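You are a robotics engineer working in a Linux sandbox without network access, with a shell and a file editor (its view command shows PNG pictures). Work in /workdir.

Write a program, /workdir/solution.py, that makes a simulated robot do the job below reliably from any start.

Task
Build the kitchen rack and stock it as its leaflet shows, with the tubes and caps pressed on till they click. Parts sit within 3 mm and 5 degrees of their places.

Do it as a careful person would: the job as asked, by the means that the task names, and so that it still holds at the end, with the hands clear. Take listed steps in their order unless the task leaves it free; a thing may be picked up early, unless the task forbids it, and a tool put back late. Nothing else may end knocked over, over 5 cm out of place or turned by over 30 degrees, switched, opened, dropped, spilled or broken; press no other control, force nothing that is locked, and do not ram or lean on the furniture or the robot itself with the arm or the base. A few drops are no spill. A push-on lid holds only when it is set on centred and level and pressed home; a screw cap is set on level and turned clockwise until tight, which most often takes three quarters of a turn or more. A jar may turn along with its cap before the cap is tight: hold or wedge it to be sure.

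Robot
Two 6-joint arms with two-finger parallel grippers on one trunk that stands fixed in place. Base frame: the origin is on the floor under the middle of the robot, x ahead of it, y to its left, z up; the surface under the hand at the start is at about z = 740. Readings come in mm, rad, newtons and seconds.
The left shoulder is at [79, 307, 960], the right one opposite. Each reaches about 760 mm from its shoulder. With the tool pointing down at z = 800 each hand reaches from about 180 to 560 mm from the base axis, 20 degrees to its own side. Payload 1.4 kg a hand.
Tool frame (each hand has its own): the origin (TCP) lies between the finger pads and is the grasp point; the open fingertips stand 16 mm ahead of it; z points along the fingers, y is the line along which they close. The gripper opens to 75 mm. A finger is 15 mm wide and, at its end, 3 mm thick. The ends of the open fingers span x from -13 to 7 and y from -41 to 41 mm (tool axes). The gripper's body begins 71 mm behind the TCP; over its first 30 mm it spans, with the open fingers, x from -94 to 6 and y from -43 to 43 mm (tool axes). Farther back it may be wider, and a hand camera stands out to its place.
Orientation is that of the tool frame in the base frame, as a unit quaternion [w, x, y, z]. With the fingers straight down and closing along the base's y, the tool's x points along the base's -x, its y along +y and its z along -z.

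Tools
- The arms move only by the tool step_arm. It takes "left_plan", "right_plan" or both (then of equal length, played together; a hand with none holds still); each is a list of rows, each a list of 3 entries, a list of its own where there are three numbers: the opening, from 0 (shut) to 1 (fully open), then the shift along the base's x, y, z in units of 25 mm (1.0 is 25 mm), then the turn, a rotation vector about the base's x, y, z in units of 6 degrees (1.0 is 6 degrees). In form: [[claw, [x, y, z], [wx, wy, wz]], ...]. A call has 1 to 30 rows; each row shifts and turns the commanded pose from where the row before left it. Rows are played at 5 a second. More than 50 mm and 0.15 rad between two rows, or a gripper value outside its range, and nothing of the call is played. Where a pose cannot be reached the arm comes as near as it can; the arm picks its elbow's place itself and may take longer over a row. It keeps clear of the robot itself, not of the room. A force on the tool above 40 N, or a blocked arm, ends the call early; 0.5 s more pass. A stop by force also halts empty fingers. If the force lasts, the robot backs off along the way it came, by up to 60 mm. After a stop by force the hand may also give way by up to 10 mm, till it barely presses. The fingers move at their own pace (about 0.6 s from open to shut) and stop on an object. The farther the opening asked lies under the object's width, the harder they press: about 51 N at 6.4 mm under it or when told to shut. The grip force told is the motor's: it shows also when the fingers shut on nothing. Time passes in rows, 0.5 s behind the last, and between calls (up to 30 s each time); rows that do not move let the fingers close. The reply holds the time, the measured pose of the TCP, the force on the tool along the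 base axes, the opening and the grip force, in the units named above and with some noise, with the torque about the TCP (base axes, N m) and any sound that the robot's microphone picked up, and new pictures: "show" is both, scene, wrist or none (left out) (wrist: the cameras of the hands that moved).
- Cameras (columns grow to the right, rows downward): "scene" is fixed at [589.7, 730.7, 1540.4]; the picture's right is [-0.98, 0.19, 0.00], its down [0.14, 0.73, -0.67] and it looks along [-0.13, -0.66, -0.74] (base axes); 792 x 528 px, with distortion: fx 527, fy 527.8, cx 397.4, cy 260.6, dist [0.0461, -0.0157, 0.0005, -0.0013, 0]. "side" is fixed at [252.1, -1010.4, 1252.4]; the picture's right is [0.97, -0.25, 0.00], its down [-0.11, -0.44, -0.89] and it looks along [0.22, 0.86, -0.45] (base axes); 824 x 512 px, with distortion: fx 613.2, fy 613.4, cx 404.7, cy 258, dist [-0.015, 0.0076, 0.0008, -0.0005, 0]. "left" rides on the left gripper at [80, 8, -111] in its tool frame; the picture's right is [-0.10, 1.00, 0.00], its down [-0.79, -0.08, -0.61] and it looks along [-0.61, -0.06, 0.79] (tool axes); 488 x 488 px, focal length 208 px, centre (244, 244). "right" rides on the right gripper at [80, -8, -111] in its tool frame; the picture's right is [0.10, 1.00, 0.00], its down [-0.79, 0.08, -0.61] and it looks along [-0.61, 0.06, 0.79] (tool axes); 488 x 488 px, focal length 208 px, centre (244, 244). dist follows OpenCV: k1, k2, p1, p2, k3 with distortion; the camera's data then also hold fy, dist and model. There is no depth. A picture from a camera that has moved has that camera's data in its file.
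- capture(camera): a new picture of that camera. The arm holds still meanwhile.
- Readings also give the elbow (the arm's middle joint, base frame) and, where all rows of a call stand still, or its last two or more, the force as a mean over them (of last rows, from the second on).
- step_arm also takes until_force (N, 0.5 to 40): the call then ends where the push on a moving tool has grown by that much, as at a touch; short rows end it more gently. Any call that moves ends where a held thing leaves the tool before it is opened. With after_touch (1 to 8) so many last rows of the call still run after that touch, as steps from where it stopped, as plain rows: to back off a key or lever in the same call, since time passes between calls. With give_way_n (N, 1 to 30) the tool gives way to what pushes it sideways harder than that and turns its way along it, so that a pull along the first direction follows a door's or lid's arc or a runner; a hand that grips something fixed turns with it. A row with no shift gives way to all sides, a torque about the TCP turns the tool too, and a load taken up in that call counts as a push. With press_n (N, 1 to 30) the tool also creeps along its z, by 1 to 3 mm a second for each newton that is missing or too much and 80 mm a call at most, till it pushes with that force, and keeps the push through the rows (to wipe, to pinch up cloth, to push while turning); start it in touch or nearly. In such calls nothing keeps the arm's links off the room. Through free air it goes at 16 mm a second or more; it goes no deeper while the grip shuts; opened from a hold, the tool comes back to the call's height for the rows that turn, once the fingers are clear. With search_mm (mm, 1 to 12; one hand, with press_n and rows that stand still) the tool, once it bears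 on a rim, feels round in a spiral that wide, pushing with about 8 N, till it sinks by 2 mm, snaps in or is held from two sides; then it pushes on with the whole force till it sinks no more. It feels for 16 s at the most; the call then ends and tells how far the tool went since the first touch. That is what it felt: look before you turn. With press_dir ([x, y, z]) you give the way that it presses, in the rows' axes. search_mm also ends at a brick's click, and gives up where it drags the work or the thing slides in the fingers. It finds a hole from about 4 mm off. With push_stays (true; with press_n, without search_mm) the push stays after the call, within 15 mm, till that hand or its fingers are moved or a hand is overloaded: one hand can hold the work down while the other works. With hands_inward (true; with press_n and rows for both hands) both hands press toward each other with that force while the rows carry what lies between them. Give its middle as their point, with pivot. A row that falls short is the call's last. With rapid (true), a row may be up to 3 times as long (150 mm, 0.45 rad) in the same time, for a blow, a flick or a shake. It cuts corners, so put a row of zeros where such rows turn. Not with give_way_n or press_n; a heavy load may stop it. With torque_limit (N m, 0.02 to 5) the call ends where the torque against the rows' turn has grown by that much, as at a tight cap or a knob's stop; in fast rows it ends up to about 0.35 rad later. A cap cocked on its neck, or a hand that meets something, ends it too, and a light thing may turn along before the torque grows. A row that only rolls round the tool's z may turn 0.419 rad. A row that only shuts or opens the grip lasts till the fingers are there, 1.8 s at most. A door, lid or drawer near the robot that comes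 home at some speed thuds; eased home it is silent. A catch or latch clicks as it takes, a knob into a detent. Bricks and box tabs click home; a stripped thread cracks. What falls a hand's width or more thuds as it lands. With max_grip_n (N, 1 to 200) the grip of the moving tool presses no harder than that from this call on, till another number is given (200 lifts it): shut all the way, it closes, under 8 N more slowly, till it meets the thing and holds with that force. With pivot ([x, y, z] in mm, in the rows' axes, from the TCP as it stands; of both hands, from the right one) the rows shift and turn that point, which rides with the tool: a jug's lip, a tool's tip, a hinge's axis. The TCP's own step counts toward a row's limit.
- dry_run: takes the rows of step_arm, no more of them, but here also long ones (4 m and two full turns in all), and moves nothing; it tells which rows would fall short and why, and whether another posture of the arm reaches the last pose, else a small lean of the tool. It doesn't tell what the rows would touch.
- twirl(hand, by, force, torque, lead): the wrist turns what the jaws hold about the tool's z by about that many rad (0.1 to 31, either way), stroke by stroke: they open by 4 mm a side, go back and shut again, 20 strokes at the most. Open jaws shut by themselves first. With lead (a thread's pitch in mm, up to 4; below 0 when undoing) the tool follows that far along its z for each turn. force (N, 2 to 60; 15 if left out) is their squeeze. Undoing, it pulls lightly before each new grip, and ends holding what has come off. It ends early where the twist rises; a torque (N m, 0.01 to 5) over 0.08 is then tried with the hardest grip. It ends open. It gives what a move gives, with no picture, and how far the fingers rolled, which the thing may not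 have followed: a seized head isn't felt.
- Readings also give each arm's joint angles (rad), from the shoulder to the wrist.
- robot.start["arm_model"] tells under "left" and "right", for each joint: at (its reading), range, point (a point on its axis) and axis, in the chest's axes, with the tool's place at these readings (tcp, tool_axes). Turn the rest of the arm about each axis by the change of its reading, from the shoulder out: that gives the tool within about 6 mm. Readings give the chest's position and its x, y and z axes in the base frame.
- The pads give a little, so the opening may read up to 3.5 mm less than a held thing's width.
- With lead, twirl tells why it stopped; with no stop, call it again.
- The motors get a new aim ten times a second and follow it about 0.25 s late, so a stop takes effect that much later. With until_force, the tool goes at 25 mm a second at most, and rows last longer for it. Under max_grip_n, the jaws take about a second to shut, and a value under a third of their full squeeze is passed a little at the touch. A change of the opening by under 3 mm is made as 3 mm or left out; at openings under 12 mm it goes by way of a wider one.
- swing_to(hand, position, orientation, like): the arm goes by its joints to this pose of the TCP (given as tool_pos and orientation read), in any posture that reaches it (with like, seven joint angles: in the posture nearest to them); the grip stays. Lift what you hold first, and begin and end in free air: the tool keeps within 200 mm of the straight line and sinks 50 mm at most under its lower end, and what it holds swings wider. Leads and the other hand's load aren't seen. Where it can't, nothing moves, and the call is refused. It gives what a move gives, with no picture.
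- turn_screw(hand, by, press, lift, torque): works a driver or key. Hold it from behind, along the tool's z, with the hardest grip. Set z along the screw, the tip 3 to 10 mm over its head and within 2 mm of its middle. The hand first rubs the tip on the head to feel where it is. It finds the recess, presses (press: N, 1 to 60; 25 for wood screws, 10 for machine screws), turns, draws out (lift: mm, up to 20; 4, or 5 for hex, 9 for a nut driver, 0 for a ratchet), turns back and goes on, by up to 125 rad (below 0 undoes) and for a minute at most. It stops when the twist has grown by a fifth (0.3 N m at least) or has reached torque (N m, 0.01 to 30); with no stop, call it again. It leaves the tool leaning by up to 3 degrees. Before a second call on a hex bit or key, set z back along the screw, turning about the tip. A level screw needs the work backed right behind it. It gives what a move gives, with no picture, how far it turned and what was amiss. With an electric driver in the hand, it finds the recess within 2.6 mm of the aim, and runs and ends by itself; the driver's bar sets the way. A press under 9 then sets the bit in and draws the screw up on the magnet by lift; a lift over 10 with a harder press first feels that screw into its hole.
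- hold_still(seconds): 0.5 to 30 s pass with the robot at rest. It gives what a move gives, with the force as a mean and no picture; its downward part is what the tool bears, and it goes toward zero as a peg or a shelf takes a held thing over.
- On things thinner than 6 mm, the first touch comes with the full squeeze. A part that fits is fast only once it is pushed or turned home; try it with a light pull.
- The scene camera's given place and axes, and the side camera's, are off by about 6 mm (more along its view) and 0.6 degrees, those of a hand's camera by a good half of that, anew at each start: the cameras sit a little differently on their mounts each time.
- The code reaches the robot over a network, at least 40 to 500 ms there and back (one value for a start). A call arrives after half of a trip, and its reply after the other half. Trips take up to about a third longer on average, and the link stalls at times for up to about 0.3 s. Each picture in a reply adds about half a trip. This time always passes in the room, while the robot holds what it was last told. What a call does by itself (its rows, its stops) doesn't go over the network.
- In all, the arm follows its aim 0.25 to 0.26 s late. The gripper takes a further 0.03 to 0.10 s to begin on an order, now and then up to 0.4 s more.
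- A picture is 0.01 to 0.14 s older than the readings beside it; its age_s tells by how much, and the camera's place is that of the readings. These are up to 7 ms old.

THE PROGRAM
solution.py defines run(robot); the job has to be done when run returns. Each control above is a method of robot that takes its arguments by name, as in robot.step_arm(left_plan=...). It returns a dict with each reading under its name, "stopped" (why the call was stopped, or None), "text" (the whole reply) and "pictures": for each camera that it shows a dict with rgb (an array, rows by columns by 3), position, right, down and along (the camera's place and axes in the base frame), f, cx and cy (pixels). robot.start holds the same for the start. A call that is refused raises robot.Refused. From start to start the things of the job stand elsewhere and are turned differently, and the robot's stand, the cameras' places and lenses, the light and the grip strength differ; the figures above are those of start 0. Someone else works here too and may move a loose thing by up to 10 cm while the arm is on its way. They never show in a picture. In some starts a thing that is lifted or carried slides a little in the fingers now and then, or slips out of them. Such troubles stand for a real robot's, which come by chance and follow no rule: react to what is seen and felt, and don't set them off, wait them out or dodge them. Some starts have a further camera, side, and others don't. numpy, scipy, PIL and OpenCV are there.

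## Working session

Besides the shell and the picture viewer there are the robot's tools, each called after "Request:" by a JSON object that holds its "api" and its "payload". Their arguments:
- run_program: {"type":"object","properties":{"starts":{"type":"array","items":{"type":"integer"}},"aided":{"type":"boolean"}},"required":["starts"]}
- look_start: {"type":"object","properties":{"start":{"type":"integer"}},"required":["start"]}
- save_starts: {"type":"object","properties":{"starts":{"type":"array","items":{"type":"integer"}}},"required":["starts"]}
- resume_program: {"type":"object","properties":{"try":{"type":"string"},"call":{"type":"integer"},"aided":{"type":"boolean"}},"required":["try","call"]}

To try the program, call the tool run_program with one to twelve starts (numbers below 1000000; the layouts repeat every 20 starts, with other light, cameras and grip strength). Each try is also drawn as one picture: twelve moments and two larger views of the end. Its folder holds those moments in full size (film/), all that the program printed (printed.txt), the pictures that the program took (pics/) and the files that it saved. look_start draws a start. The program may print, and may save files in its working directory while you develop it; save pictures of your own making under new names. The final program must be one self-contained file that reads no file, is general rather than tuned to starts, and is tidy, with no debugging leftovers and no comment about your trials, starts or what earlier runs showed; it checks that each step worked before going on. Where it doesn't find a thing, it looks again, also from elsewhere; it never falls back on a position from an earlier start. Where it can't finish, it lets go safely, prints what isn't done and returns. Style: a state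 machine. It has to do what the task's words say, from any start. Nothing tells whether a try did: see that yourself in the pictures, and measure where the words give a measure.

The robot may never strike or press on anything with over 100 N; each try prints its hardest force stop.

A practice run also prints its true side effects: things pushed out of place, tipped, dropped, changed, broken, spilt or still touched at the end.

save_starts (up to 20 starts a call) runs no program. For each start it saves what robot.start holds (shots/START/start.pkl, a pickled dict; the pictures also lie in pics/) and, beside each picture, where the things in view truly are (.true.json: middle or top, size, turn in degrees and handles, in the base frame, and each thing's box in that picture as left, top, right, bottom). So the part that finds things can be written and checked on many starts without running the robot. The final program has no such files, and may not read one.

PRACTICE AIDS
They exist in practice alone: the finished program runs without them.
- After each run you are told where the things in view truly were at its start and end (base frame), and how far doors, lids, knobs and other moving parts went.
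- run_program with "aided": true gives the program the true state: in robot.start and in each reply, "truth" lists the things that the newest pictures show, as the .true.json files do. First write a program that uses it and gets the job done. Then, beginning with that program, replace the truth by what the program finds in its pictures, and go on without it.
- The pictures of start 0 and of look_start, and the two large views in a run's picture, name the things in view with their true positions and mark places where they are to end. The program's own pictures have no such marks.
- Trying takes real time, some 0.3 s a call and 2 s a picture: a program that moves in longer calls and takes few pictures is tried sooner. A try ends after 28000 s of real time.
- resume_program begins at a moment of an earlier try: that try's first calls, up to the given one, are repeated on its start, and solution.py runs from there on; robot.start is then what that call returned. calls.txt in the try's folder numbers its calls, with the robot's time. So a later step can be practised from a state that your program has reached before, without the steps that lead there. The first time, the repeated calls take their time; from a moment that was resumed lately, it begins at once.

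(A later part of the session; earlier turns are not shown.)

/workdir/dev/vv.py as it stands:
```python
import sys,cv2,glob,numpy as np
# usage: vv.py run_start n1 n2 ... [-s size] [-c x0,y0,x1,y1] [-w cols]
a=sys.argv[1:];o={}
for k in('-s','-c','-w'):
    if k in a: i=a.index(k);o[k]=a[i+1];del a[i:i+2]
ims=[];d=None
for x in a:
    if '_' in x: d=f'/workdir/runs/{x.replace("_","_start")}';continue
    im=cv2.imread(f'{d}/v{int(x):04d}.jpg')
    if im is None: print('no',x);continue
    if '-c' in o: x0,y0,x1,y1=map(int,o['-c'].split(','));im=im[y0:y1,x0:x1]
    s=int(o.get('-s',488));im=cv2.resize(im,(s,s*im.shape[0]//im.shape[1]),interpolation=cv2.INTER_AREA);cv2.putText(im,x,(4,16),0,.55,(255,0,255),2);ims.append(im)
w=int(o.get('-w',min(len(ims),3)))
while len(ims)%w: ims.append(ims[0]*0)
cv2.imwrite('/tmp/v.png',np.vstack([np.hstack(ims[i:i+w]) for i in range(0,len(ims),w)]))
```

View /workdir/runs/048_start151/film.png

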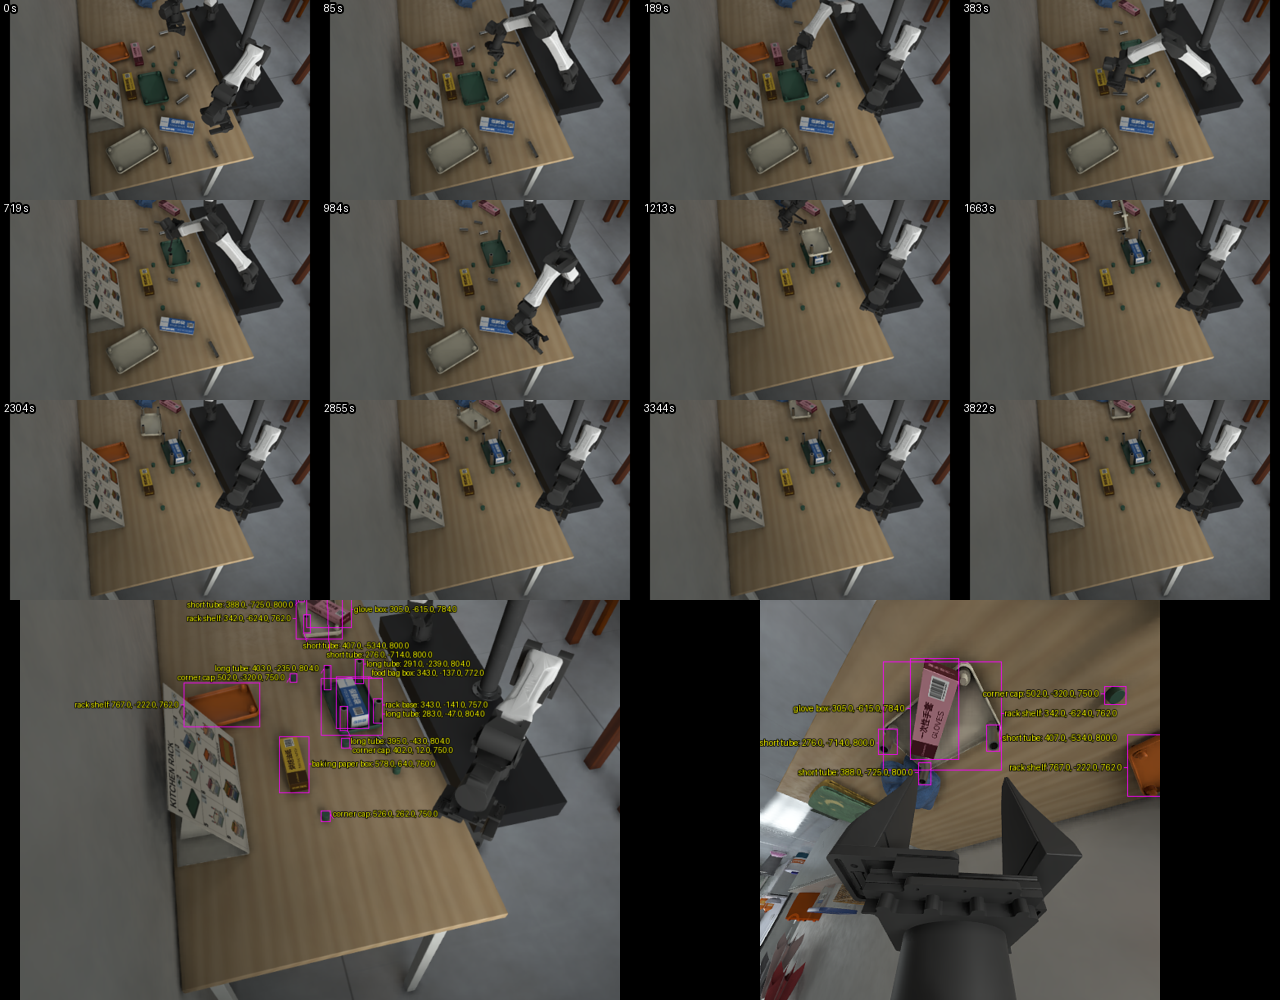

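```bash
cd /workdir/dev; grep -n "^== \|^[a-z]\|!!" ../runs/048_start151/log.txt | grep -v "snap$" | awk -F'#' '{split($2,a," "); if (a[1]+0>=620 || $2=="") print}' | cut -c1-200 | grep -v "choose $\|fit $\|release $\|bring $" | head -40
```

```text
236:fit: the long tube does not click
349:fit: the long tube does not click
381:fit: the long tube does not click
450:== #627 t1140.8 take short tube left cost -3.3 from [415.1  78.4 751. ] to [394.8 -40.5 895.1] beige shelf grip 14 at [0. 0. 0.] open 40.0/40.0 z [0.57, -0.29, -0.77] -> z [-0.31, -0.7, -0.64] x [
474:== #664 t1197.8 take short tube right cost -2.8 from [ 490.4 -425.   750.9] to [ 397.8 -235.1  896.2] beige shelf grip 14 at [0. 0. 0.] open 40.0/40.0 z [0.62, -0.18, -0.77] -> z [0.3, 0.7, -0.65]
500:== #703 t1260.2 take short tube right cost -2.6 from [ 369.2 -473.6  750.9] to [ 283.3 -236.1  896.4] beige shelf grip 14 at [0. 0. 0.] open 40.0/40.0 z [0.56, -0.32, -0.77] -> z [0.15, 0.75, -0.6
525:== #735 t1313.9 take short tube right cost -2.2 from [ 360.4 -357.9  750.9] to [280.8 -42.4 896.4] beige shelf grip 1 at [0. 0. 6.] open 40.0/40.0 z [-0.47, -0.06, -0.88] -> z [-0.19, 0.86, -0.47]
574:   !! #793 t1399.1 stopped in row 3 (right hand): the force on the tool passed its limit at 43 N (the readings are from after the stop); the commanded pose is now the measured one 
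581:fit: the short tube does not click
583:== #798 t1405.7 recover 
588:== #818 t1464.0 find_parts 
590:== #818 t1464.0 take short tube right cost 2.7 from [ 346.8 -319.3  751. ] to [282.  -42.9 896.1] beige shelf grip 2 at [ 0.  0. 16.] open 40.0/40.0 z [-0.47, -0.03, -0.88] -> z [-0.19, 0.86, -0.4
591:take: things have moved around the short tube
593:== #822 t1491.5 recover 
594:   !! #825 t1495.7  thud
595:== #825 t1495.7 find_parts 
597:== #825 t1495.7 take short tube right cost 6.2 from [ 388.5 -310.3  750.9] to [282.  -42.9 896.1] beige shelf grip 5 at [ 0.  0. 16.] open 40.0/40.0 z [-0.37, -0.01, -0.93] -> z [-0.0, 0.93, -0.38
598:take: things have moved around the short tube
600:== #827 t1499.4 recover 
601:== #830 t1503.6 find_parts 
603:== #830 t1503.6 take short tube right cost 8.6 from [ 368.4 -296.4  751. ] to [282.  -42.9 896.1] beige shelf grip 0 at [0. 0. 0.] open 40.0/40.0 z [-0.4, 0.25, -0.88] -> z [-0.0, 0.88, -0.47] x [
622:fit: the short tube does not click
624:== #860 t1553.6 recover 
629:== #880 t1612.1 find_parts 
631:== #880 t1612.1 take short tube right cost 13.8 from [ 365.4 -292.7  751.1] to [276.6  -1.9 896.5] beige shelf grip 2 at [ 0.  0. 16.] open 40.0/40.0 z [-0.4, 0.25, -0.88] -> z [-0.18, 0.86, -0.47
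633:   !! #883 t1639.5 stopped in row 11 (right hand): the force on the tool passed its limit at 40 N (the readings are from after the stop); the commanded pose is now the measured one 
634:take: the right arm was stopped on its way
635:== #883 t1639.5 recover 
638:== #891 t1669.2 find_parts 
640:== #891 t1669.2 take short tube right cost 16.8 from [ 365.4 -292.7  751.1] to [276.6  -1.9 896.5] beige shelf grip 1 at [0. 0. 6.] open 40.0/40.0 z [-0.4, 0.25, -0.88] -> z [-0.18, 0.86, -0.47] x
662:   !! #923 t1746.6  thud, thud
666:== #925 t1749.6 take pink box right cost -2.6 from [ 248.6 -619.2  740. ] to [ 357.3 -106.   852.6] beige shelf grip 12 at [ 0.  0. 22.] open 75.0/75.0 z [0.21, -0.37, -0.91] -> z [0.0, 0.42, -0.9
667:take: things have moved around the pink box
669:== #929 t1771.0 recover 
672:== #936 t1803.7 find_parts 
674:== #936 t1803.7 take pink box right cost 1.5 from [ 224.9 -637.5  739.8] to [ 357.1 -105.9  852.6] beige shelf grip 15 at [ 0.  0. 22.] open 75.0/75.0 z [0.32, -0.48, -0.82] -> z [0.0, 0.57, -0.82
676:   !! #938 t1833.5 stopped in row 9 (right hand): the force on the tool passed its limit at 40 N (the readings are from after the stop); the commanded pose is now the measured one 
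677:take: the right arm was stopped on its way
678:== #938 t1833.5 recover 
681:== #945 t1867.2 find_parts 
```

```bash
cd /workdir/dev; sed -n '525,590p' ../runs/048_start151/log.txt | cut -c1-215
```

```text
== #735 t1313.9 take short tube right cost -2.2 from [ 360.4 -357.9  750.9] to [280.8 -42.4 896.4] beige shelf grip 1 at [0. 0. 6.] open 40.0/40.0 z [-0.47, -0.06, -0.88] -> z [-0.19, 0.86, -0.47] x [0.1, -0.46, -0.
  look #737 r short tu q0.80 n49 s1.8 f0.83 v1.00 [-1.6  2.2 -3. ][-0.4  0.1  0. ] 
  look #739 r short tu q0.80 n50 s1.6 f0.80 v1.00 [-1.6  0.2 -0. ][ 0.3  0.1 -0. ] 
    #745 t1331.8  lead [ 0.1  0.9 -0.8] F[0.8 0.2 0.4] w21.0 g52.9
  look #747 r short tu NO q0.47 n29 s0.9 [-0.6  0.  -1.1][-0. -0.  0.]  | short tu NO q0.47 n29 s0.8 [-0.9  0.  -1.1][-0. -0.  0.]  | short tu NO q0.45 n29 s0.4 [-1.1 -0.  -1.1][-0.  -0.2 -0. ]  | short tu NO q0.62 
== #747 t1334.9 bring 
  look #750 r short tu q0.70 n46 s0.6 [-0.9 -0.   0.1][-0.  -0.2 -0. ]  | beige sh q0.89 n46 s1.8 [-0.8  1.3 -0.3][ 0.1 -0.4 -0.2] T[ 9  3 -2]y2t0/0 | short tu q0.74 n73 s2.2 [0.1 0.1 0.4][-0.4 -0.1 -0.1] T[ 6  2 -3
  look #753 r short tu q0.72 n46 s0.6 [-0.3  0.1  0. ][-0.1  0.  -0. ]  | beige sh q0.91 n47 s1.0 [-0.3 -0.  -0.2][-0.1 -0.2  0.1] T[ 9  3 -2]y2t0/0 | short tu q0.73 n70 s1.2 [0.3 0.2 0. ][-0.1 -0.   0. ] T[ 6  2 -3
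  look #756 r short tu q0.65 n46 s0.4 [-0.2  0.   0. ][ 0.   0.1 -0. ]  | beige sh q0.92 n44 s1.0 [0.2 0.2 0.3][ 0.1 -0.1  0.1] T[ 9  3 -2]y2t0/0 | short tu q0.75 n69 s1.1 [ 0.4  0.1 -0.3][-0. -0.  0.] T[ 6  2 -3]t0
== #757 t1354.2 fit 
    #758 t1355.5 miss [-0.6  1.9 16.2] [ 0.9 -0.1  0.5] lead [ 1.1 -2.4 -5.6] F[-1.1 -2.7  5.9] w21.0 g52.5
    #759 t1356.8 miss [-1.   2.3 15.8] [0.9 0.3 0.5] lead [ 1.9 -4.4 -9.2] F[-3.2 -5.1  9.5] w21.0 g53.0
    #760 t1358.1 miss [-0.6  6.3 14.6] [2.3 0.1 0.7] lead [  3.4 -10.4 -14.8] F[ 0.6 -4.2 14.9] w21.0 g53.1
    #761 t1359.8 miss [ 0.8  8.6 16.8] [ 2.  -0.2  0.7] lead [-1.7 -2.2 -2.3] F[-2.5 -1.8 -1. ] w21.0 g53.1
    #762 t1361.2 miss [-3.2 -0.2 30.8] [ 0.3  1.4 -0.1] lead [ 1.  -3.7 -1.5] F[-0.8  0.4 -2.5] w21.0 g52.8
    #763 t1362.1 miss [-2.4 -4.  26.4] [-0.5  1.  -0.4] lead [ 3.8 -2.  -1.5] F[2.9 2.1 1.1] w21.0 g53.0
    #764 t1363.2 miss [-1.7 -4.1 26.6] [-0.5  0.8 -0.2] lead [ 3.1 -2.  -1.6] F[2.5 1.3 0.1] w21.0 g53.2
  look #764 r short tu q0.75 n46 s0.2 [-0.1  0.   0. ][-0. -0.  0.]  | beige sh q0.91 n48 s0.7 [ 1.2  0.3 -0. ][-0.1 -0.1 -0.1] T[ 9  2 -2]y2t0/0 | short tu q0.76 n70 s1.2 [ 0.3 -0.1 -0.2][-0.1 -0.   0. ] T[ 5  3 -3
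    #765 t1364.4 miss [ 0.5 -2.2 24.5] [-0.3 -0.1  0.1] lead [ 3.3 -2.3 -3.7] F[-0.9  0.3  1.9] w21.0 g52.5
    #766 t1365.3 miss [ 0.9 -3.4 18.1] [-0.1 -0.4  0.1] lead [ 3.1 -1.4 -2.9] F[0.1 0.7 2. ] w21.0 g53.2
    #767 t1366.4 miss [ 1.6 -3.  17.9] [ 0.  -0.6  0.1] lead [ 2.6 -1.9 -2.9] F[-0.7 -0.1  2. ] w21.0 g53.0
  look #767 r short tu q0.74 n46 s0.6 [-0.  0.  0.][ 0.1  0.1 -0. ] T[117   8 -20]t0/1 | beige sh q0.93 n42 s1.1 [ 0.1  0.7 -0.2][ 0.  -0.1  0.1] T[ 8  2 -2]y2t0/0 | short tu q0.71 n67 s0.8 [ 0.2 -0.1 -0.1][-0.1 -0.
    #768 t1368.0 miss [ 0.7 -2.8 17.7] [-0.1 -0.5 -0. ] lead [ 2.5 -1.5 -3.3] F[0.1 0.  3.4] w21.0 g53.0
    #769 t1369.2 miss [ 0.4 -2.4 17. ] [ 0.8  0.5 -0.1] lead [ 2.9 -1.5 -6.2] F[-3.  -3.5  6.9] w21.0 g52.7
    #770 t1370.5 miss [ 0.3  0.4 16. ] [1.  0.1 0.4] lead [  4.   -4.8 -10.2] F[-0.2 -5.1 11.6] w21.0 g53.0
    #771 t1371.8 miss [ 0.3  4.9 14.8] [2.7 0.1 0.9] lead [  4.3 -11.5 -16.1] F[-1.  -3.8 14.8] w21.0 g52.8
    #772 t1373.5 miss [ 0.5  7.7 18.2] [2.6 0.1 1.2] lead [-0.3 -2.9 -3.4] F[-3.2 -2.  -0.9] w21.0 g53.3
    #773 t1374.3 miss [ 1.4  5.5 31.5] [0.9 0.  0.5] lead [-2.1 -5.9 -3.5] F[ 0.6 -0.7 -2.4] w21.0 g53.5
    #774 t1375.2 miss [-5.5 -1.1 25.2] [-1.1  1.1 -0.1] lead [ 2.7 -2.3 -2.1] F[5.  1.  0.8] w21.0 g52.9
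    #775 t1376.3 miss [-5.  -1.4 24.9] [-1.3  0.9 -0.3] lead [ 2.2 -2.1 -1.9] F[4.7 1.3 0.3] w21.0 g53.2
  look #775 r short tu q0.73 n46 s0.3 [-0.1  0.   0. ][ 0.  0. -0.]  | beige sh q0.91 n47 s0.9 [-0.2 -1.   0. ][ 0.  -0.1 -0.3] T[ 8  1 -2]y1t0/0 | short tu q0.76 n68 s1.2 [ 0.5 -0.2 -0.2][-0.1 -0.   0.1] T[ 5  1 -3
    #776 t1377.5 miss [-0.4  0.5 22.7] [-0.4 -0.2 -0. ] lead [ 1.8 -0.1 -2.2] F[0.1 0.2 2.7] w21.0 g52.2
    #777 t1378.4 miss [ 0.9  2.6 19.7] [-0.2 -0.4 -0.2] lead [ 0.6 -0.5 -2.9] F[-0.3 -0.6  1.8] w21.0 g52.8
    #778 t1379.5 miss [ 1.6  3.  19.3] [-0.2 -0.6 -0.2] lead [ 0.  -0.9 -2.6] F[-0.7 -1.1  1.5] w21.0 g52.8
  look #778 r short tu q0.77 n46 s0.6 [-0.1  0.  -0. ][ 0.  0. -0.] T[117  -1 -21]t0/1 | beige sh q0.92 n44 s0.7 [0.3 0.3 0.2][ 0.  -0.1  0.1] T[ 8  1 -2]y1t0/0 | short tu q0.75 n69 s1.2 [ 0.4  0.1 -0.3][-0.  -0.1  
    #779 t1381.0 miss [-0.8  2.2 16.6] [-0.2 -0.1 -0.3] lead [ 0.5 -0.8 -2.2] F[1.8 0.2 1.1] w21.0 g53.0
    #780 t1382.3 miss [-1.3  3.7 14.1] [ 0.2  0.6 -0.1] lead [ 0.6 -1.5 -2.1] F[-3.2 -1.4  0. ] w21.0 g52.6
    #781 t1383.6 miss [-0.7  3.2 13.7] [0.4 0.5 0. ] lead [ 0.5 -2.1 -3.7] F[0.9 1.2 1.8] w21.0 g52.7
    #782 t1384.8 miss [-1.7  3.5  8.8] [0.6 0.1 0.2] lead [ 2.3 -3.6 -3.4] F[3.1 1.7 0.7] w21.0 g52.9
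    #783 t1386.1 miss [-1.6  3.2  7.2] [0.7 0.  0.1] lead [ 2.  -3.  -5.6] F[ 2.7 -0.2  6.2] w21.0 g53.1
    #784 t1387.4 miss [-2.3  4.8  5.7] [1.5 0.3 0.4] lead [ 2.5 -4.2 -9.4] F[-0.2 -4.7 13.1] w21.0 g53.0
    #786 t1389.0 miss [-3.6  4.9  3.9] [1.6 0.6 0.5] lead [ -3.1 -17.7 -20.9] F[ 0.  -4.9 19.4] w21.0 g53.2
    #787 t1390.5 miss [-6.4  3.7  1.4] [1.2 1.5 0.6] lead [ -6.3 -27.6 -27.7] F[ 0.5 -3.6 21. ] w21.0 g53.2
    #788 t1392.0 miss [-8.7  2.1 -2.1] [0.8 2.1 0.6] lead [ -8.8 -34.  -30.5] F[ 1.4 -1.9 22.6] w21.0 g53.5
    #789 t1393.5 miss [-9.4  2.1 -2.6] [0.7 2.2 0.7] lead [-12.3 -42.8 -35.8] F[ 1.  -3.6 26.3] w21.0 g53.6
    #790 t1394.9 miss [-9.7  1.7 -3.4] [0.6 2.3 0.6] lead [-15.8 -49.  -39.4] F[-2.5 -3.  30.8] w21.0 g53.1
    #791 t1396.4 miss [-10.9   1.3  -4.1] [0.6 2.6 0.7] lead [-19.  -55.3 -42.8] F[ 4.2 -0.4 36.4] w21.0 g53.5
    #792 t1397.9 miss [-11.7   1.2  -4.7] [0.5 3.1 0.8] lead [-22.6 -62.1 -46.1] F[-2.8 -2.6 38. ] w21.0 g53.5
   ?? #793 stopped in row 3 (right hand): the force on the tool passed its limit at 43 N (the readings are from after the stop); the commanded pose is now the measured one
   !! #793 t1399.1 stopped in row 3 (right hand): the force on the tool passed its limit at 43 N (the readings are from after the stop); the commanded pose is now the measured one 
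    #793 t1399.1 miss [-4.7  6.1  3.1] [2.3 1.2 0.8] lead [0. 0. 0.] F[-0.3 -4.9 11.4] w21.0 g53.2
    #794 t1400.8 miss [-3.5  8.6  1.8] [3.3 0.3 1.4] lead [ 4.3 -8.1 -6. ] F[ 2.4 -3.  14.3] w21.0 g52.9
    #795 t1402.1 miss [-3.9  5.3  3.6] [2.3 0.3 1.2] lead [ 3.7 -4.7 -0.7] F[ 0.9 -1.7  5.1] w21.0 g53.3
    #796 t1403.3 miss [-3.6  4.   4.5] [1.6 0.1 1.1] lead [ 4.  -4.   3.8] F[-0.3  1.6 -3.2] w21.0 g52.9
    #797 t1404.6 miss [-5.5  1.2  5.8] [0.7 0.6 1.1] lead [ 5.7 -1.5  7.2] F[ 1.7  1.8 -5.3] w21.0 g53.2
    #798 t1405.7 miss [-5.5  1.1  5.8] [0.7 0.6 1.1] lead [ 5.8 -1.3  7.2] F[ 1.1  2.2 -5. ] w21.0 g52.3
fit: the short tube does not click
  look #798 r short tu q0.77 n43 s0.6 [-0.2  0.   0.1][-0.  0. -0.] T[120   4  -7]t6/1 | beige sh q0.82 n41 s4.5 [ 7.  -2.7  6.5][-0.3 -5.8  0.8] T[ 7  6 -4]y1t6/6
== #798 t1405.7 recover 
    #809 t1426.1  lead [-0.9  0.5 -5.9] F[-1.1  0.2  2.2] w40.0 g0.0
  look #811 r short tu NO q0.22 n40 s4.2 [ 0.8 17.8  0.5][ 1.3 -0.   0.1] T[ 33 -71   8]t95/90 | short tu q0.64 n34 s3.6 f0.76 v0.72 [ 0.1 38.7 -6.1][3.5 0.  0. ] T[  44 -108    8]t95/90
  look #814 r beige sh NO q0.15 n108 s1.8 [-16.2  10.1   0.2][-0.1  0.1 -7.6]  | beige sh NO q0.13 n101 s1.9 [-1.3 15.3  1. ][ -0.1   0.1 -10.6]  | beige sh NO q0.17 n91 s4.2 [ 37.8 -10.2   0.4][ 0.  -0.3 25.7]  | b
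  look #818 l beige sh NO q0.22 n103 s2.2 [19.6 17.7 -0.1][ 0.2 -0.2  1.1]  | beige sh NO q0.20 n101 s2.1 [20.1  8.1 -1.4][ 0.2 -0.   1.2]  | beige sh NO q0.21 n112 s1.7 [-10.5  17.6  -0.5][0.  0.1 0.9]  | beige sh 
== #818 t1464.0 find_parts 
== #818 t1464.0 choose 
== #818 t1464.0 take short tube right cost 2.7 from [ 346.8 -319.3  751. ] to [282.  -42.9 896.1] beige shelf grip 2 at [ 0.  0. 16.] open 40.0/40.0 z [-0.47, -0.03, -0.88] -> z [-0.19, 0.86, -0.47] x [0.1, -0.46, -
```

```bash
cd /workdir/dev; cat ../src/p7_plan.py | sed -n 1,178p
```

```text
# ---------------------------------------------------------------- choosing grips

HOVER = 45.0
# Near full stretch the joints' friction reads as a great force, which stops the arm.
LEAST_SLACK = 7.0
HALF_TURN = spin(2, np.array([0, np.pi]))
FIRM_PRESS, MOST_LEAD = 38, 105
# How far beyond its peg a part is aimed, try by try; a soft wrist draws one that falls short onto the peg.
AIMS = (-1, -3.5, 1.5, -6, 4)

# The leaflet: each step's part, the tray that it goes on, and its places there.
STEPS = [("long tube", "base", PEGS + 60.5 * Z), ("blue box", "base", [TRAY_FLOOR * Z]), ("beige shelf", "base", [103 * Z]),
         ("short tube", "beige shelf", PEGS + 48 * Z), ("pink box", "beige shelf", [TRAY_FLOOR * Z]),
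         ("orange shelf", "beige shelf", [78 * Z]), ("cap", "orange shelf", PEGS + TRAY_RIM * Z),
         ("yellow box", "orange shelf", [TRAY_FLOOR * Z])]


def clicks(kind):
    """Whether a part of this kind is pressed onto a peg."""
    return family(kind) in ("tube", "cap")


def rack_at(site):
    """For each step, the poses that its parts have in a rack whose base has this pose."""
    poses = {"base": [site]}
    for kind, tray, places in STEPS:
        poses[kind] = [poses[tray][0] @ shift(*place) for place in places]
    return poses


def rack_before(site, kind):
    """The solids that stand while a part of this kind is fetched."""
    poses = rack_at(site)
    built = list(poses)[:list(poses).index(kind) + clicks(kind)]
    return [(SHAPES[k], pose) for k in built for pose in poses[k]]


def rack_outline(site, kind):
    """A generous block round all that stands while a part of this kind is fetched."""
    top = max(apply(pose, shape.corners)[:, 2].max() for shape, pose in rack_before(site, kind))
    return slab(TRAY_HALF[0] + 10, TRAY_HALF[1] + 10, top + 8 - site[2, 3]), site


def pinch(point, turn, down, reach):
    """The tool's pose with its pads on a point and its fingertips reach mm further down."""
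    dx, _, dz = down @ turn[:3, :3]
    lowest = max(7 * dx, -4.7 * dx) + FINGERTIP * dz
    from_tip = (dx + FINGERTIP * dz - lowest + reach) / (dx / 4 + dz)
    return shift(*point) @ turn @ shift(from_tip / 4 - 1, 0, from_tip - FINGERTIP)


class Grips:
    """The ways to hold one kind of part, as poses of the tool in the part's axes, each with a cost."""

    def __init__(self, kind):
        shape, self.family = SHAPES[kind], family(kind)
        top, rows = shape.high[2], []
        if self.family == "tube":
            self.width, self.opening = 2 * TUBE_RADIUS, 40.0
            for lean, at in itertools.product((-28, -22, -15, 0, 15, 30, 40, 48, 55), (0, top - 24, top - 14)):
                if lean < 10 or at == 0:
                    rows.append(((0, 0, at), aimed(0, (90 + lean) * DEG), X, 8.0, at / 30))
            rows += [((0, 0, 10 - top), aimed(0, (90 + lean) * DEG), X, 8.0, 4) for lean in (40, 48, 55)]
            rows += [((0, 0, top - 8), aimed(0, lean * DEG), -Z, 8.0, 6) for lean in (0, 25)]
        elif self.family == "cap":
            self.width, self.opening = 2 * CAP_RADIUS, 42.0
            rows = [((0, 0, 12), aimed(0, lean * DEG), -Z, 9.0 - 3 * (lean > 50), abs(lean - 25) / 40)
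                    for lean in (-10, 0, 10, 20, 30, 38, 44, 48, 52, 55)]
            rows += [((0, 0, 12), aimed(0, lean * DEG), -Z, reach, 3) for lean, reach in ((-30, 9), (-42, 8), (-50, 7.5), (62, 9), (70, 9.5))]
            rows += [((0, 0, 9), aimed(0, lean * DEG), Z, 8.0, 3) for lean in (-132, -140, 150)]
            rows += [((0, 0, 10.5), aimed(0, s * lean * DEG), s * X, 8.0, 3) for lean in (60, 85, 110, 130) for s in (1, -1)]
        elif self.family == "box":
            self.width, self.opening = BOX_WIDTH, FULL_OPENING
            for lean, at in itertools.product((-25, -12, 0, 12, 25, 35, 45, 52, 60), (0, -20, -45)):
                rows.append(((at, 0, top - 14), aimed(0, lean * DEG), -Z, 15.0, (at / 22) ** 2 + abs(lean) / 90))
        else:
            self.width, self.opening = TRAY_WALL, 20.0
            a, b = np.array(TRAY_HALF) - TRAY_WALL / 2
            for lean, side in itertools.product((-20, 0, 15, 30, 40, 48, 55), (1, -1)):
                turn = aimed(0, lean * DEG)
                rows += [((at, side * b, 13), turn, -Z, 7.0, (at / 30) ** 2) for at in (0, -25, -50)]
                rows += [((side * a, at, 13), spin(2, np.pi / 2) @ turn, -Z, 7.0, 0.7 + (at / 25) ** 2) for at in (0, -20)]
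        self.points = np.array([row[0] for row in rows], float)
        self.poses = np.array([pinch(*row[:4]) for row in rows])
        self.costs = np.array([row[4] for row in rows])

    def alike(self, upright):
        """Turns that leave the part looking the same."""
        round_about = spin(2, np.arange(0, 360, 12) * DEG)
        if self.family == "tube":
            over = spin(0, np.array([0, np.pi]))
            return (over[:, None] @ round_about).reshape(-1, 4, 4) if upright else over
        return round_about if self.family == "cap" else HALF_TURN

    def slants(self, picking):
        """Ways to meet the part, as (turn, opening, cost); a tube met out of square turns into line as the fingers shut."""
        found = [(frame(), self.opening, 0)]
        if clicks(self.family):
            found.append((frame(), self.width + 9, 2))
        if self.family == "tube" and picking:
            found += [(spin(0, s * a * DEG), opening, cost) for a, opening, cost in ((15, 55, 2), (30, 68, 4), (45, 75, 8)) for s in (1, -1)]
        return found

    def tools(self, pose, slant):
        """The tool's poses for every symmetry and grip, with the part at the pose."""
        about = frame(p=self.points)
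        return pose @ self.alike(abs(pose[2, 2]) > 0.7)[:, None] @ (about @ slant @ inverse(about) @ self.poses)


GRIPS = {kind: Grips(kind) for kind in SHAPES}


@functools.cache
def blindness(kind, side):
    """For each grip on a shelf, a cost for how little of the tubes and the tray below the hand's camera sees past it."""
    poses, (tube, tray) = rack_at(frame()), ("long tube", "base") if kind == "beige shelf" else ("short tube", "beige shelf")
    along = np.outer(np.linspace(-1, 1, 8), Z * SHAPES[tube].high[2])
    marks = np.vstack([apply(pose, along) for pose in poses[tube]] + [apply(poses[tray][0], around(24) * (*TRAY_HALF, 0) * 1.1 + Z * TRAY_RIM)])
    held, hand, seen = moved(poses[kind][0], 18 * Z), hand_shape(TRAY_WALL), []
    for tool in held @ GRIPS[kind].poses:
        to_camera = inverse(tool @ camera_mount(side))
        local = apply(to_camera, marks)
        shows = np.abs(local[:, :2]).max(1) < 1.1 * local[:, 2]
        for shape, pose in (SHAPES[kind], to_camera @ held), (hand, to_camera @ tool):
            shows &= shape.depth(inverse(pose)[:3, 3], unit(local) @ pose[:3, :3]) > norm(local)
        seen.append(shows.sum())
    return np.interp(seen, (0, 4, 8, 16), (14, 3.5, 1.5, 0))


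def hazard(arm, tools, opening, width, space, target, pressing, least_slack):
    """How tight it is to lower the hand to each pose, and to press there; infinite where it can't be done."""
    q, slack = arm.joints(tools)
    slack = np.minimum(slack, arm.joints(moved(tools, Z * HOVER))[1] + 4)
    cost = np.where(slack > least_slack, np.interp(slack, (7, 14, 25, 40), (8, 3, 0.7, 0)), np.inf)
    if pressing and (able := np.isfinite(cost)).any():
        pressed = bearing_down(arm.side, q[able], np.zeros(3), FIRM_PRESS)
        lead = norm((link_frames(arm.side, pressed)[-1] - tools[able])[:, :3, 3])
        from_stand = Space([(ROBOT_STAND, frame())]).gaps(*arm.balls(pressed, width)).min(1)
        cost[able] += np.where((from_stand > 5) & (joint_slack(pressed) > 0), np.maximum(lead - MOST_LEAD + 20, 0) / 14, np.inf)
    if (able := np.isfinite(cost)).any():
        places, radii = arm.balls(q[able], opening)
        finger = np.arange(len(radii)) < 2 * len(FINGER_BALLS)
        tip = finger & (radii < 4)
        on_the_way = places + Z * np.array([0, 14, 28, HOVER])[:, None, None, None]
        shut = arm.balls(q[able], min(opening, width))[0]
        room = space.gaps(np.concatenate([on_the_way, shut[None]]), radii, within=22).min(0) + 6 * tip
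        room = np.minimum(room, places[..., 2] - radii - TABLE_Z + np.where(tip, 20, 4 * finger)).min(1)
        own = target.gaps(places, radii, within=5)
        fits = (own > np.where(finger, 0.5, 4)).all(1) & ((places[..., 2] - radii).min(1) > TABLE_Z + 0.8) & (room > 7)
        cost[able] += np.where(fits, 6 * (1 - np.minimum(room, 20) / 20) ** 2, np.inf)
    return cost


class Stance:
    """For each grip, an arm's best way to a part at a pose: its cost, and the tool's pose in the part's axes."""

    def __init__(self, arm, kind, pose, space, picking=False, on_rack=False, least_slack=LEAST_SLACK):
        grips, pressing = GRIPS[kind], on_rack and clicks(kind)
        self.arm, self.pose, n = arm, pose, len(grips.costs)
        self.cost, self.local, self.opening = np.full(n, np.inf), np.zeros((n, 4, 4)), np.zeros(n)
        target = Space([(SHAPES[kind], pose)])
        for slant, opening, extra in grips.slants(picking and abs(pose[2, 2]) < 0.7):
            tools, worth = grips.tools(pose, slant), np.flatnonzero(self.cost > extra)
            cost = hazard(arm, tools[:, worth], opening, grips.width, space, target, pressing, least_slack) + extra
            if pressing:
                camera_above_peg = (tools[:, worth] @ arm.camera.local)[..., 2, 3] - pose[2, 3] - SHAPES[kind].low[2]
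                cost += np.interp(camera_above_peg, (-20, 0, 25), (8, 4, 0))
            for column, g in enumerate(worth):
                best = cost[:, column].argmin()
                if cost[best, column] < self.cost[g]:
                    self.cost[g], self.local[g], self.opening[g] = cost[best, column], inverse(pose) @ tools[best, g], opening
        if on_rack and family(kind) == "shelf":
            self.cost += blindness(kind, arm.side)
        if on_rack and family(kind) == "box":
            camera_past_end = np.abs((grips.poses @ arm.camera.local)[:, 0, 3]) - SHAPES[kind].high[0]
            self.cost += np.interp(camera_past_end, (-14, -6, 16, 26), (2, 7, 7, 0))
```

```bash
cd /workdir/dev; L=../runs/048_start151/log.txt; awk '/^== .* take/{t=$0} /^== .* fit/{n=NR; buf=""} /^    #|!!/{buf=buf "\n" $0} /long tube does not click/{print t buf; print}' $L | sed -E 's/ +/ /g; s/t[0-9]+\.[0-9] //' | cut -c1-250 | awk '/^==/{print;next} {print substr($0,1,110)}' | head -75; OMP_NUM_THREADS=1 python3 vv.py 048_151 756 778 798 811 -s 640 -w 2
```

```text
== #202 take long tube left cost -3.9 from [339. 567. 750.9] to [397. -46.4 803.5] base grip 15 at [0. 0. 0.] open 40.0/40.0 z [-0.09, 0.74, -0.67] -> z [-0.4, -0.54, -0.74] x [-0.44, -0.6, 0.67] slack 153 40
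 #230 miss [-0.9 0.7 15.8] [ 0.2 0.1 -0.1] lead [-0.5 0.5 -5.2] F[-0.7 0.5 1.9] w21.0 g53.1
 #231 miss [-1.4 0.2 13.2] [-0.1 0.5 -0.1] lead [ 0.7 0.3 -6.3] F[-3.8 2. 4.1] w21.0 g52.9
 #232 miss [-2.8 -1.2 12.4] [-1.1 0.9 0.1] lead [ 2.7 0.9 -10.1] F[4.2 0.7 6. ] w21.0 g53.1
 #233 miss [-1.9 -1.4 11.4] [-0.8 1.2 0. ] lead [ 4.9 1.9 -15.5] F[-5.5 6.2 9.2] w21.0 g53.1
 #234 miss [-1.7 -2. 13.3] [-1.2 1.3 0.2] lead [-0.8 0.6 -3.2] F[-7. 3.3 0.4] w21.0 g52.3
 #235 miss [-1.1 -1. 28.2] [-0.5 0.2 -0.1] lead [-0.2 0.5 0.8] F[ 4.6 -1.9 -2.3] w21.0 g52.9
 #236 miss [-1.4 -1.9 28. ] [-0.1 -0.1 -0.3] lead [-0.4 0.4 -1.2] F[ 5.8 -2.3 -0.9] w21.0 g52.5
 #237 miss [-2.4 -1.4 27.1] [ 0.3 0.1 -0.1] lead [ 0.6 -0. -0.3] F[ 8.6 -3.1 -1.8] w21.0 g52.4
 #238 miss [-2. -1.4 25.6] [ 0.1 -0.1 0.1] lead [ 0.6 -0.5 -3.9] F[-1.3 1.1 0.3] w21.0 g52.9
 #239 miss [-1.2 -2.2 20.9] [ 0.1 -0.1 0.2] lead [ 0.8 -0.4 -4.4] F[-7.8 3.4 1.1] w21.0 g52.9
 #240 miss [-0.3 -2.9 20.7] [ 0.1 -0.2 0.1] lead [ 0.3 -0. -4.3] F[-5.6 2.2 1.1] w21.0 g53.0
 #241 miss [-1.9 -1.8 16.3] [ 0.1 -0. 0.1] lead [ 0.3 0. -3.2] F[ 1.8 -0.8 1. ] w21.0 g52.8
 #242 miss [-1.5 -1.8 15.4] [ 0.1 -0.1 0.1] lead [ 0.3 -0.4 -4.3] F[-5.6 3. 1.6] w21.0 g52.8
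 #243 miss [-1.3 -2.9 12.6] [-0.2 0.3 0.1] lead [-0.2 0.3 -5. ] F[-6.9 3.8 3.9] w21.0 g53.2
 #244 miss [-2.1 -3.7 12.6] [-0.9 0.6 0.1] lead [-0.2 1.2 -8.3] F[3. 0.7 5.9] w21.0 g53.4
 #245 miss [-2.6 -4.2 11.4] [-1.4 1. 0.2] lead [ 0.5 3. -14.3] F[4.3 1.9 8.6] w21.0 g53.1
 #246 miss [-3.1 -4. 12.7] [-1.9 1.2 0.4] lead [ 0.2 -0.1 -2.4] F[-2.2 1.4 0.4] w21.0 g52.3
 #247 miss [ 1.5 0.1 29.1] [-0.1 0.2 0.3] lead [0.5 1.4 0.5] F[ 1.2 -1.8 -2.9] w21.0 g52.8
 #248 miss [-0.3 3. 26.7] [0.3 0.6 0.4] lead [1.9 0.7 0.1] F[ 7.9 -4. -2.4] w21.0 g52.9
 #249 miss [ 0.3 3. 27.2] [0.1 0.5 0.2] lead [1.8 0.5 0.1] F[ 1.5 -0.9 -2.1] w21.0 g53.1
 #250 miss [ 2.2 2.2 26.1] [ 0.1 -0.3 0. ] lead [ 0.9 0.4 -3.6] F[-1.3 0.3 -0.3] w21.0 g53.7
 #251 miss [ 3.3 2.4 18.6] [-0. -0.4 -0.1] lead [-0.7 -0.1 -2.9] F[-7.6 3. -0.1] w21.0 g52.8
 #252 miss [ 4. 2.1 18.3] [-0.1 -0.6 -0.2] lead [-1.1 0. -2.7] F[-8.2 2.7 1. ] w21.0 g52.2
 #253 miss [ 2.3 2.3 25.2] [-0. -0.2 -0.2] lead [-1.8 0.3 2.7] F[ 2. -1.2 -2.8] w21.0 g53.1
 #254 miss [ 1.1 2.5 27.4] [ 0. -0.1 -0.3] lead [-1. 0.3 1.3] F[ 7.6 -2.6 -2.2] w21.0 g52.6
 #255 miss [ 1. 2.6 27.4] [ 0. -0.1 -0.3] lead [-0.9 0.2 1.3] F[ 7.8 -3. -2. ] w21.0 g52.9
 #256 miss [-0.5 3.7 24.9] [ 0.3 0.3 -0.1] lead [ 0.7 -1. -1.4] F[ 4.9 -1.6 -0.2] w21.0 g53.0
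 #257 miss [ 1.9 2.2 22.5] [-0.1 -0.4 -0. ] lead [ 0.6 -1.2 -4.1] F[-0.1 -0.8 1.6] w21.0 g53.6
 #258 miss [ 2.4 2. 21.9] [-0.1 -0.6 0.1] lead [ 0.1 -0.9 -3.9] F[-0.6 0.3 1.5] w21.0 g52.7
 #259 miss [ 1.7 2.7 16.4] [0.1 0. 0.1] lead [-0.3 -2.2 -1.9] F[-5.9 2.7 0.8] w21.0 g52.8
 #260 miss [ 2. 2.4 15.7] [ 0.1 -0.1 0.1] lead [-0.4 -2.2 -3.6] F[-0.8 0.4 2.2] w21.0 g53.5
 #261 miss [ 1.4 2.4 10.9] [0.3 0.3 0. ] lead [-0.3 -2.4 -2.6] F[-7.7 4. 1.4] w21.0 g52.5
 #262 miss [ 1.2 2.2 10.5] [0.3 0.3 0. ] lead [-0.2 -2.2 -4.1] F[0.3 1.1 3.6] w21.0 g53.1
 #263 miss [1.7 2. 5.2] [0.2 0.2 0. ] lead [-0.6 -2.3 -4.2] F[-0.5 1.1 2.3] w21.0 g53.6
 #264 miss [1.8 1.9 1.8] [0.2 0.2 0. ] lead [-0.7 -2.1 -4.1] F[-0.4 1.5 2.5] w21.0 g53.0
 #266 miss [ 2. 3.1 -3.2] [ 0.6 0.1 -0.1] lead [ 2.6 6.1 -17.3] F[-0.7 1.6 9.4] w21.0 g52.8
 #267 miss [ 1.8 3.4 -4.7] [0.7 0.3 0. ] lead [ 5.6 13.5 -29.4] F[-2.5 2.6 15.7] w21.0 g52.8
 #268 miss [ 0.8 3.9 -6.8] [0.6 0.2 0. ] lead [ 8.5 19.1 -37.9] F[ 4.5 0.9 20. ] w21.0 g53.4
 #269 miss [ 1.6 4.1 -7.4] [ 0.8 0.1 -0. ] lead [ 10.8 24.6 -45.2] F[-0.5 2. 24.9] w21.0 g53.1
 #270 miss [ 0.4 4.8 -9.1] [ 1. 0.5 -0. ] lead [ 14.1 29.1 -50.5] F[-0.7 2.2 27.8] w21.0 g53.0
 #271 miss [ -0.8 5.8 -11.3] [ 1.3 0.7 -0. ] lead [ 17.1 33.7 -54.8] F[ 1.4 1.1 29.5] w21.0 g53.1
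 #272 miss [ -1.5 6.5 -14.3] [ 1.6 0.9 -0.1] lead [ 20.1 38.4 -58.5] F[ 1.7 1.5 31.3] w21.0 g52.2
 #273 miss [ -1.5 6.7 -15.2] [ 1.7 0.9 -0.1] lead [ 22.4 43.8 -64. ] F[-1.7 3.1 34.7] w21.0 g53.6
 !! #274 stopped in row 4 (left hand): the arm was blocked; the commanded pose is now the measured one 
 #274 miss [ 0.3 3. -5.1] [-0. 0.8 0.2] lead [0. 0. 0.] F[ 5.2 0.2 38.6] w21.0 g53.3
 #275 miss [-0.3 1.8 -3.9] [-0.4 1.1 0.3] lead [ 0.3 -2.5 0.6] F[-2.9 7.5 9.7] w21.0 g52.9
 #276 miss [-0.6 2.2 -1.6] [ 0.5 0.6 -0.1] lead [ 1.5 -2.1 10.9] F[1.1 1.8 0.9] w21.0 g53.0
 #277 miss [-2.2 4.1 4.9] [ 1.5 0.8 -0.3] lead [ 3.1 -3.7 14.8] F[ 1.8 -0.1 -3.3] w21.0 g52.5
 #278 miss [-2.9 4.2 8.8] [ 1.5 0.7 -0.4] lead [ 3.9 -3.8 15.1] F[ 1.1 -0.7 -3.2] w21.0 g52.9
 #279 miss [-3. 4.2 9.2] [ 1.6 0.7 -0.4] lead [ 3.8 -3.7 14.9] F[ 1.6 -0.2 -2.9] w21.0 g53.0
fit: the long tube does not click
== #405 take long tube left cost 3.2 from [339.1 571.8 750.9] to [ 396.2 -240.1 803.7] base grip 0 at [0. 0. 0.] open 40.0/40.0 z [-0.07, 0.46, -0.88] -> z [-0.19, -0.86, -0.47] x [0.1, 0.46, -0.88] slack 20 39
 #441 miss [-0.2 0.6 15.3] [0.2 0.3 0. ] lead [-1.1 -1.9 -6.7] F[-0.3 0.3 1.4] w20.5 g52.8
 #442 miss [-0.5 -0. 11.3] [-0.3 0.1 -0.2] lead [-0.2 -1.4 -6.2] F[ 0.6 -0.8 2.3] w20.5 g52.9
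 #443 miss [-0.6 0.1 10.5] [-0.3 0.1 -0.2] lead [ 0.6 -1.3 -7.7] F[ 0.5 -0.4 2.1] w20.5 g53.1
 #444 miss [-0.7 0.7 4.7] [-0.1 0.1 -0.1] lead [ 0.5 -2. -7.4] F[-0.6 0.6 2.3] w20.5 g52.9
 #445 miss [-0.4 0.3 1.5] [-0.3 0.1 -0.1] lead [ 0.2 -1.6 -6.9] F[-3.3 3.8 2.9] w20.5 g52.9
 #447 miss [-1. 1.1 -1.9] [-0. 0.2 -0.1] lead [ -5.8 14.4 -30.9] F[-0.4 1.4 11.1] w20.5 g52.9
 #448 miss [-3.4 2.1 -5.5] [-0. 0.7 -0.5] lead [-10.7 26.9 -47.4] F[-0.5 1.8 17.9] w20.5 g52.8
 #449 miss [-4.6 3.6 -9.7] [ 0.8 1.5 -0.4] lead [-14.7 36.3 -56.9] F[-0.5 1.4 21.6] w20.5 g52.6
 #450 miss [ -5.5 5.3 -14.7] [ 1.2 1.7 -0.3] lead [-19.8 45.7 -64.7] F[ 1.5 -0.6 24.6] w20.5 g52.5
 #451 miss [ -7. 7.2 -19.3] [ 1.3 1.7 -0.2] lead [-22.8 54.1 -71.4] F[ 3.3 -3.3 24.9] w20.5 g53.2
 #452 miss [-1.8 -0. -0.2] [-0.4 0.2 -0.5] lead [ 2. -0.1 -7.4] F[-4.2 5.4 2.7] w20.5 g52.8
 #453 miss [-1.6 0.1 1.7] [-0.2 0.2 -0.5] lead [ 1.3 -0.4 -0.2] F[ 0.5 -0.6 -2.8] w20.5 g52.8
 #454 miss [-1.4 0.5 8.7] [-0.1 0.1 -0.3] lead [ 0.9 -1.1 0.2] F[ 0.9 -1.4 -3.1] w20.5 g52.6
 #455 miss [-1.6 0.8 8.6] [-0. 0.2 -0.3] lead [ 1. -1.4 0.3] F[ 2.1 -2.5 -3.4] w20.5 g53.0
fit: the long tube does not click
== #471 take long tube left cost 9.2 from [337.6 571. 751. ] to [ 392.7 -237.1 803.7] base grip 1 at [ 0. 0. 18.5] open 40.0/40.0 z [-0.05, 0.47, -0.88] -> z [-0.19, -0.86, -0.47] x [0.1, 0.46, -0.88] slack 18 44
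 #496 miss [ 0.3 -0.5 14.2] [-0.1 -0.1 -0.3] lead [ 0.3 -0.3 -4.9] F[-5.3 5. 1.2] w20.5 g52.7
 #497 miss [-0.2 -0.1 11.8] [-0.2 0. -0.2] lead [ 0.9 -0.4 -4.5] F[ 1.8 -1.5 1.6] w20.5 g52.5
 #498 miss [-0.2 -0.1 9.9] [-0.2 -0. -0.2] lead [ 1.3 -0.3 -5.2] F[-0.6 0.8 2.1] w20.5 g52.7
 #499 miss [-0. 0.2 5.1] [-0.3 -0.1 -0.1] lead [ 0.9 -0.8 -5.2] F[ 0.8 -1.1 1.7] w20.5 g53.4
 #500 miss [-0. 0.1 2.3] [-0.3 -0. -0.1] lead [ 1.2 -0.4 -5.5] F[-1.5 1.2 1.9] w20.5 g53.2
 #502 miss [-0.2 0.6 -1.6] [-0.3 0.2 0.4] lead [ -5.1 15.8 -29.4] F[ 1.5 -0.9 9.9] w20.5 g53.2
```

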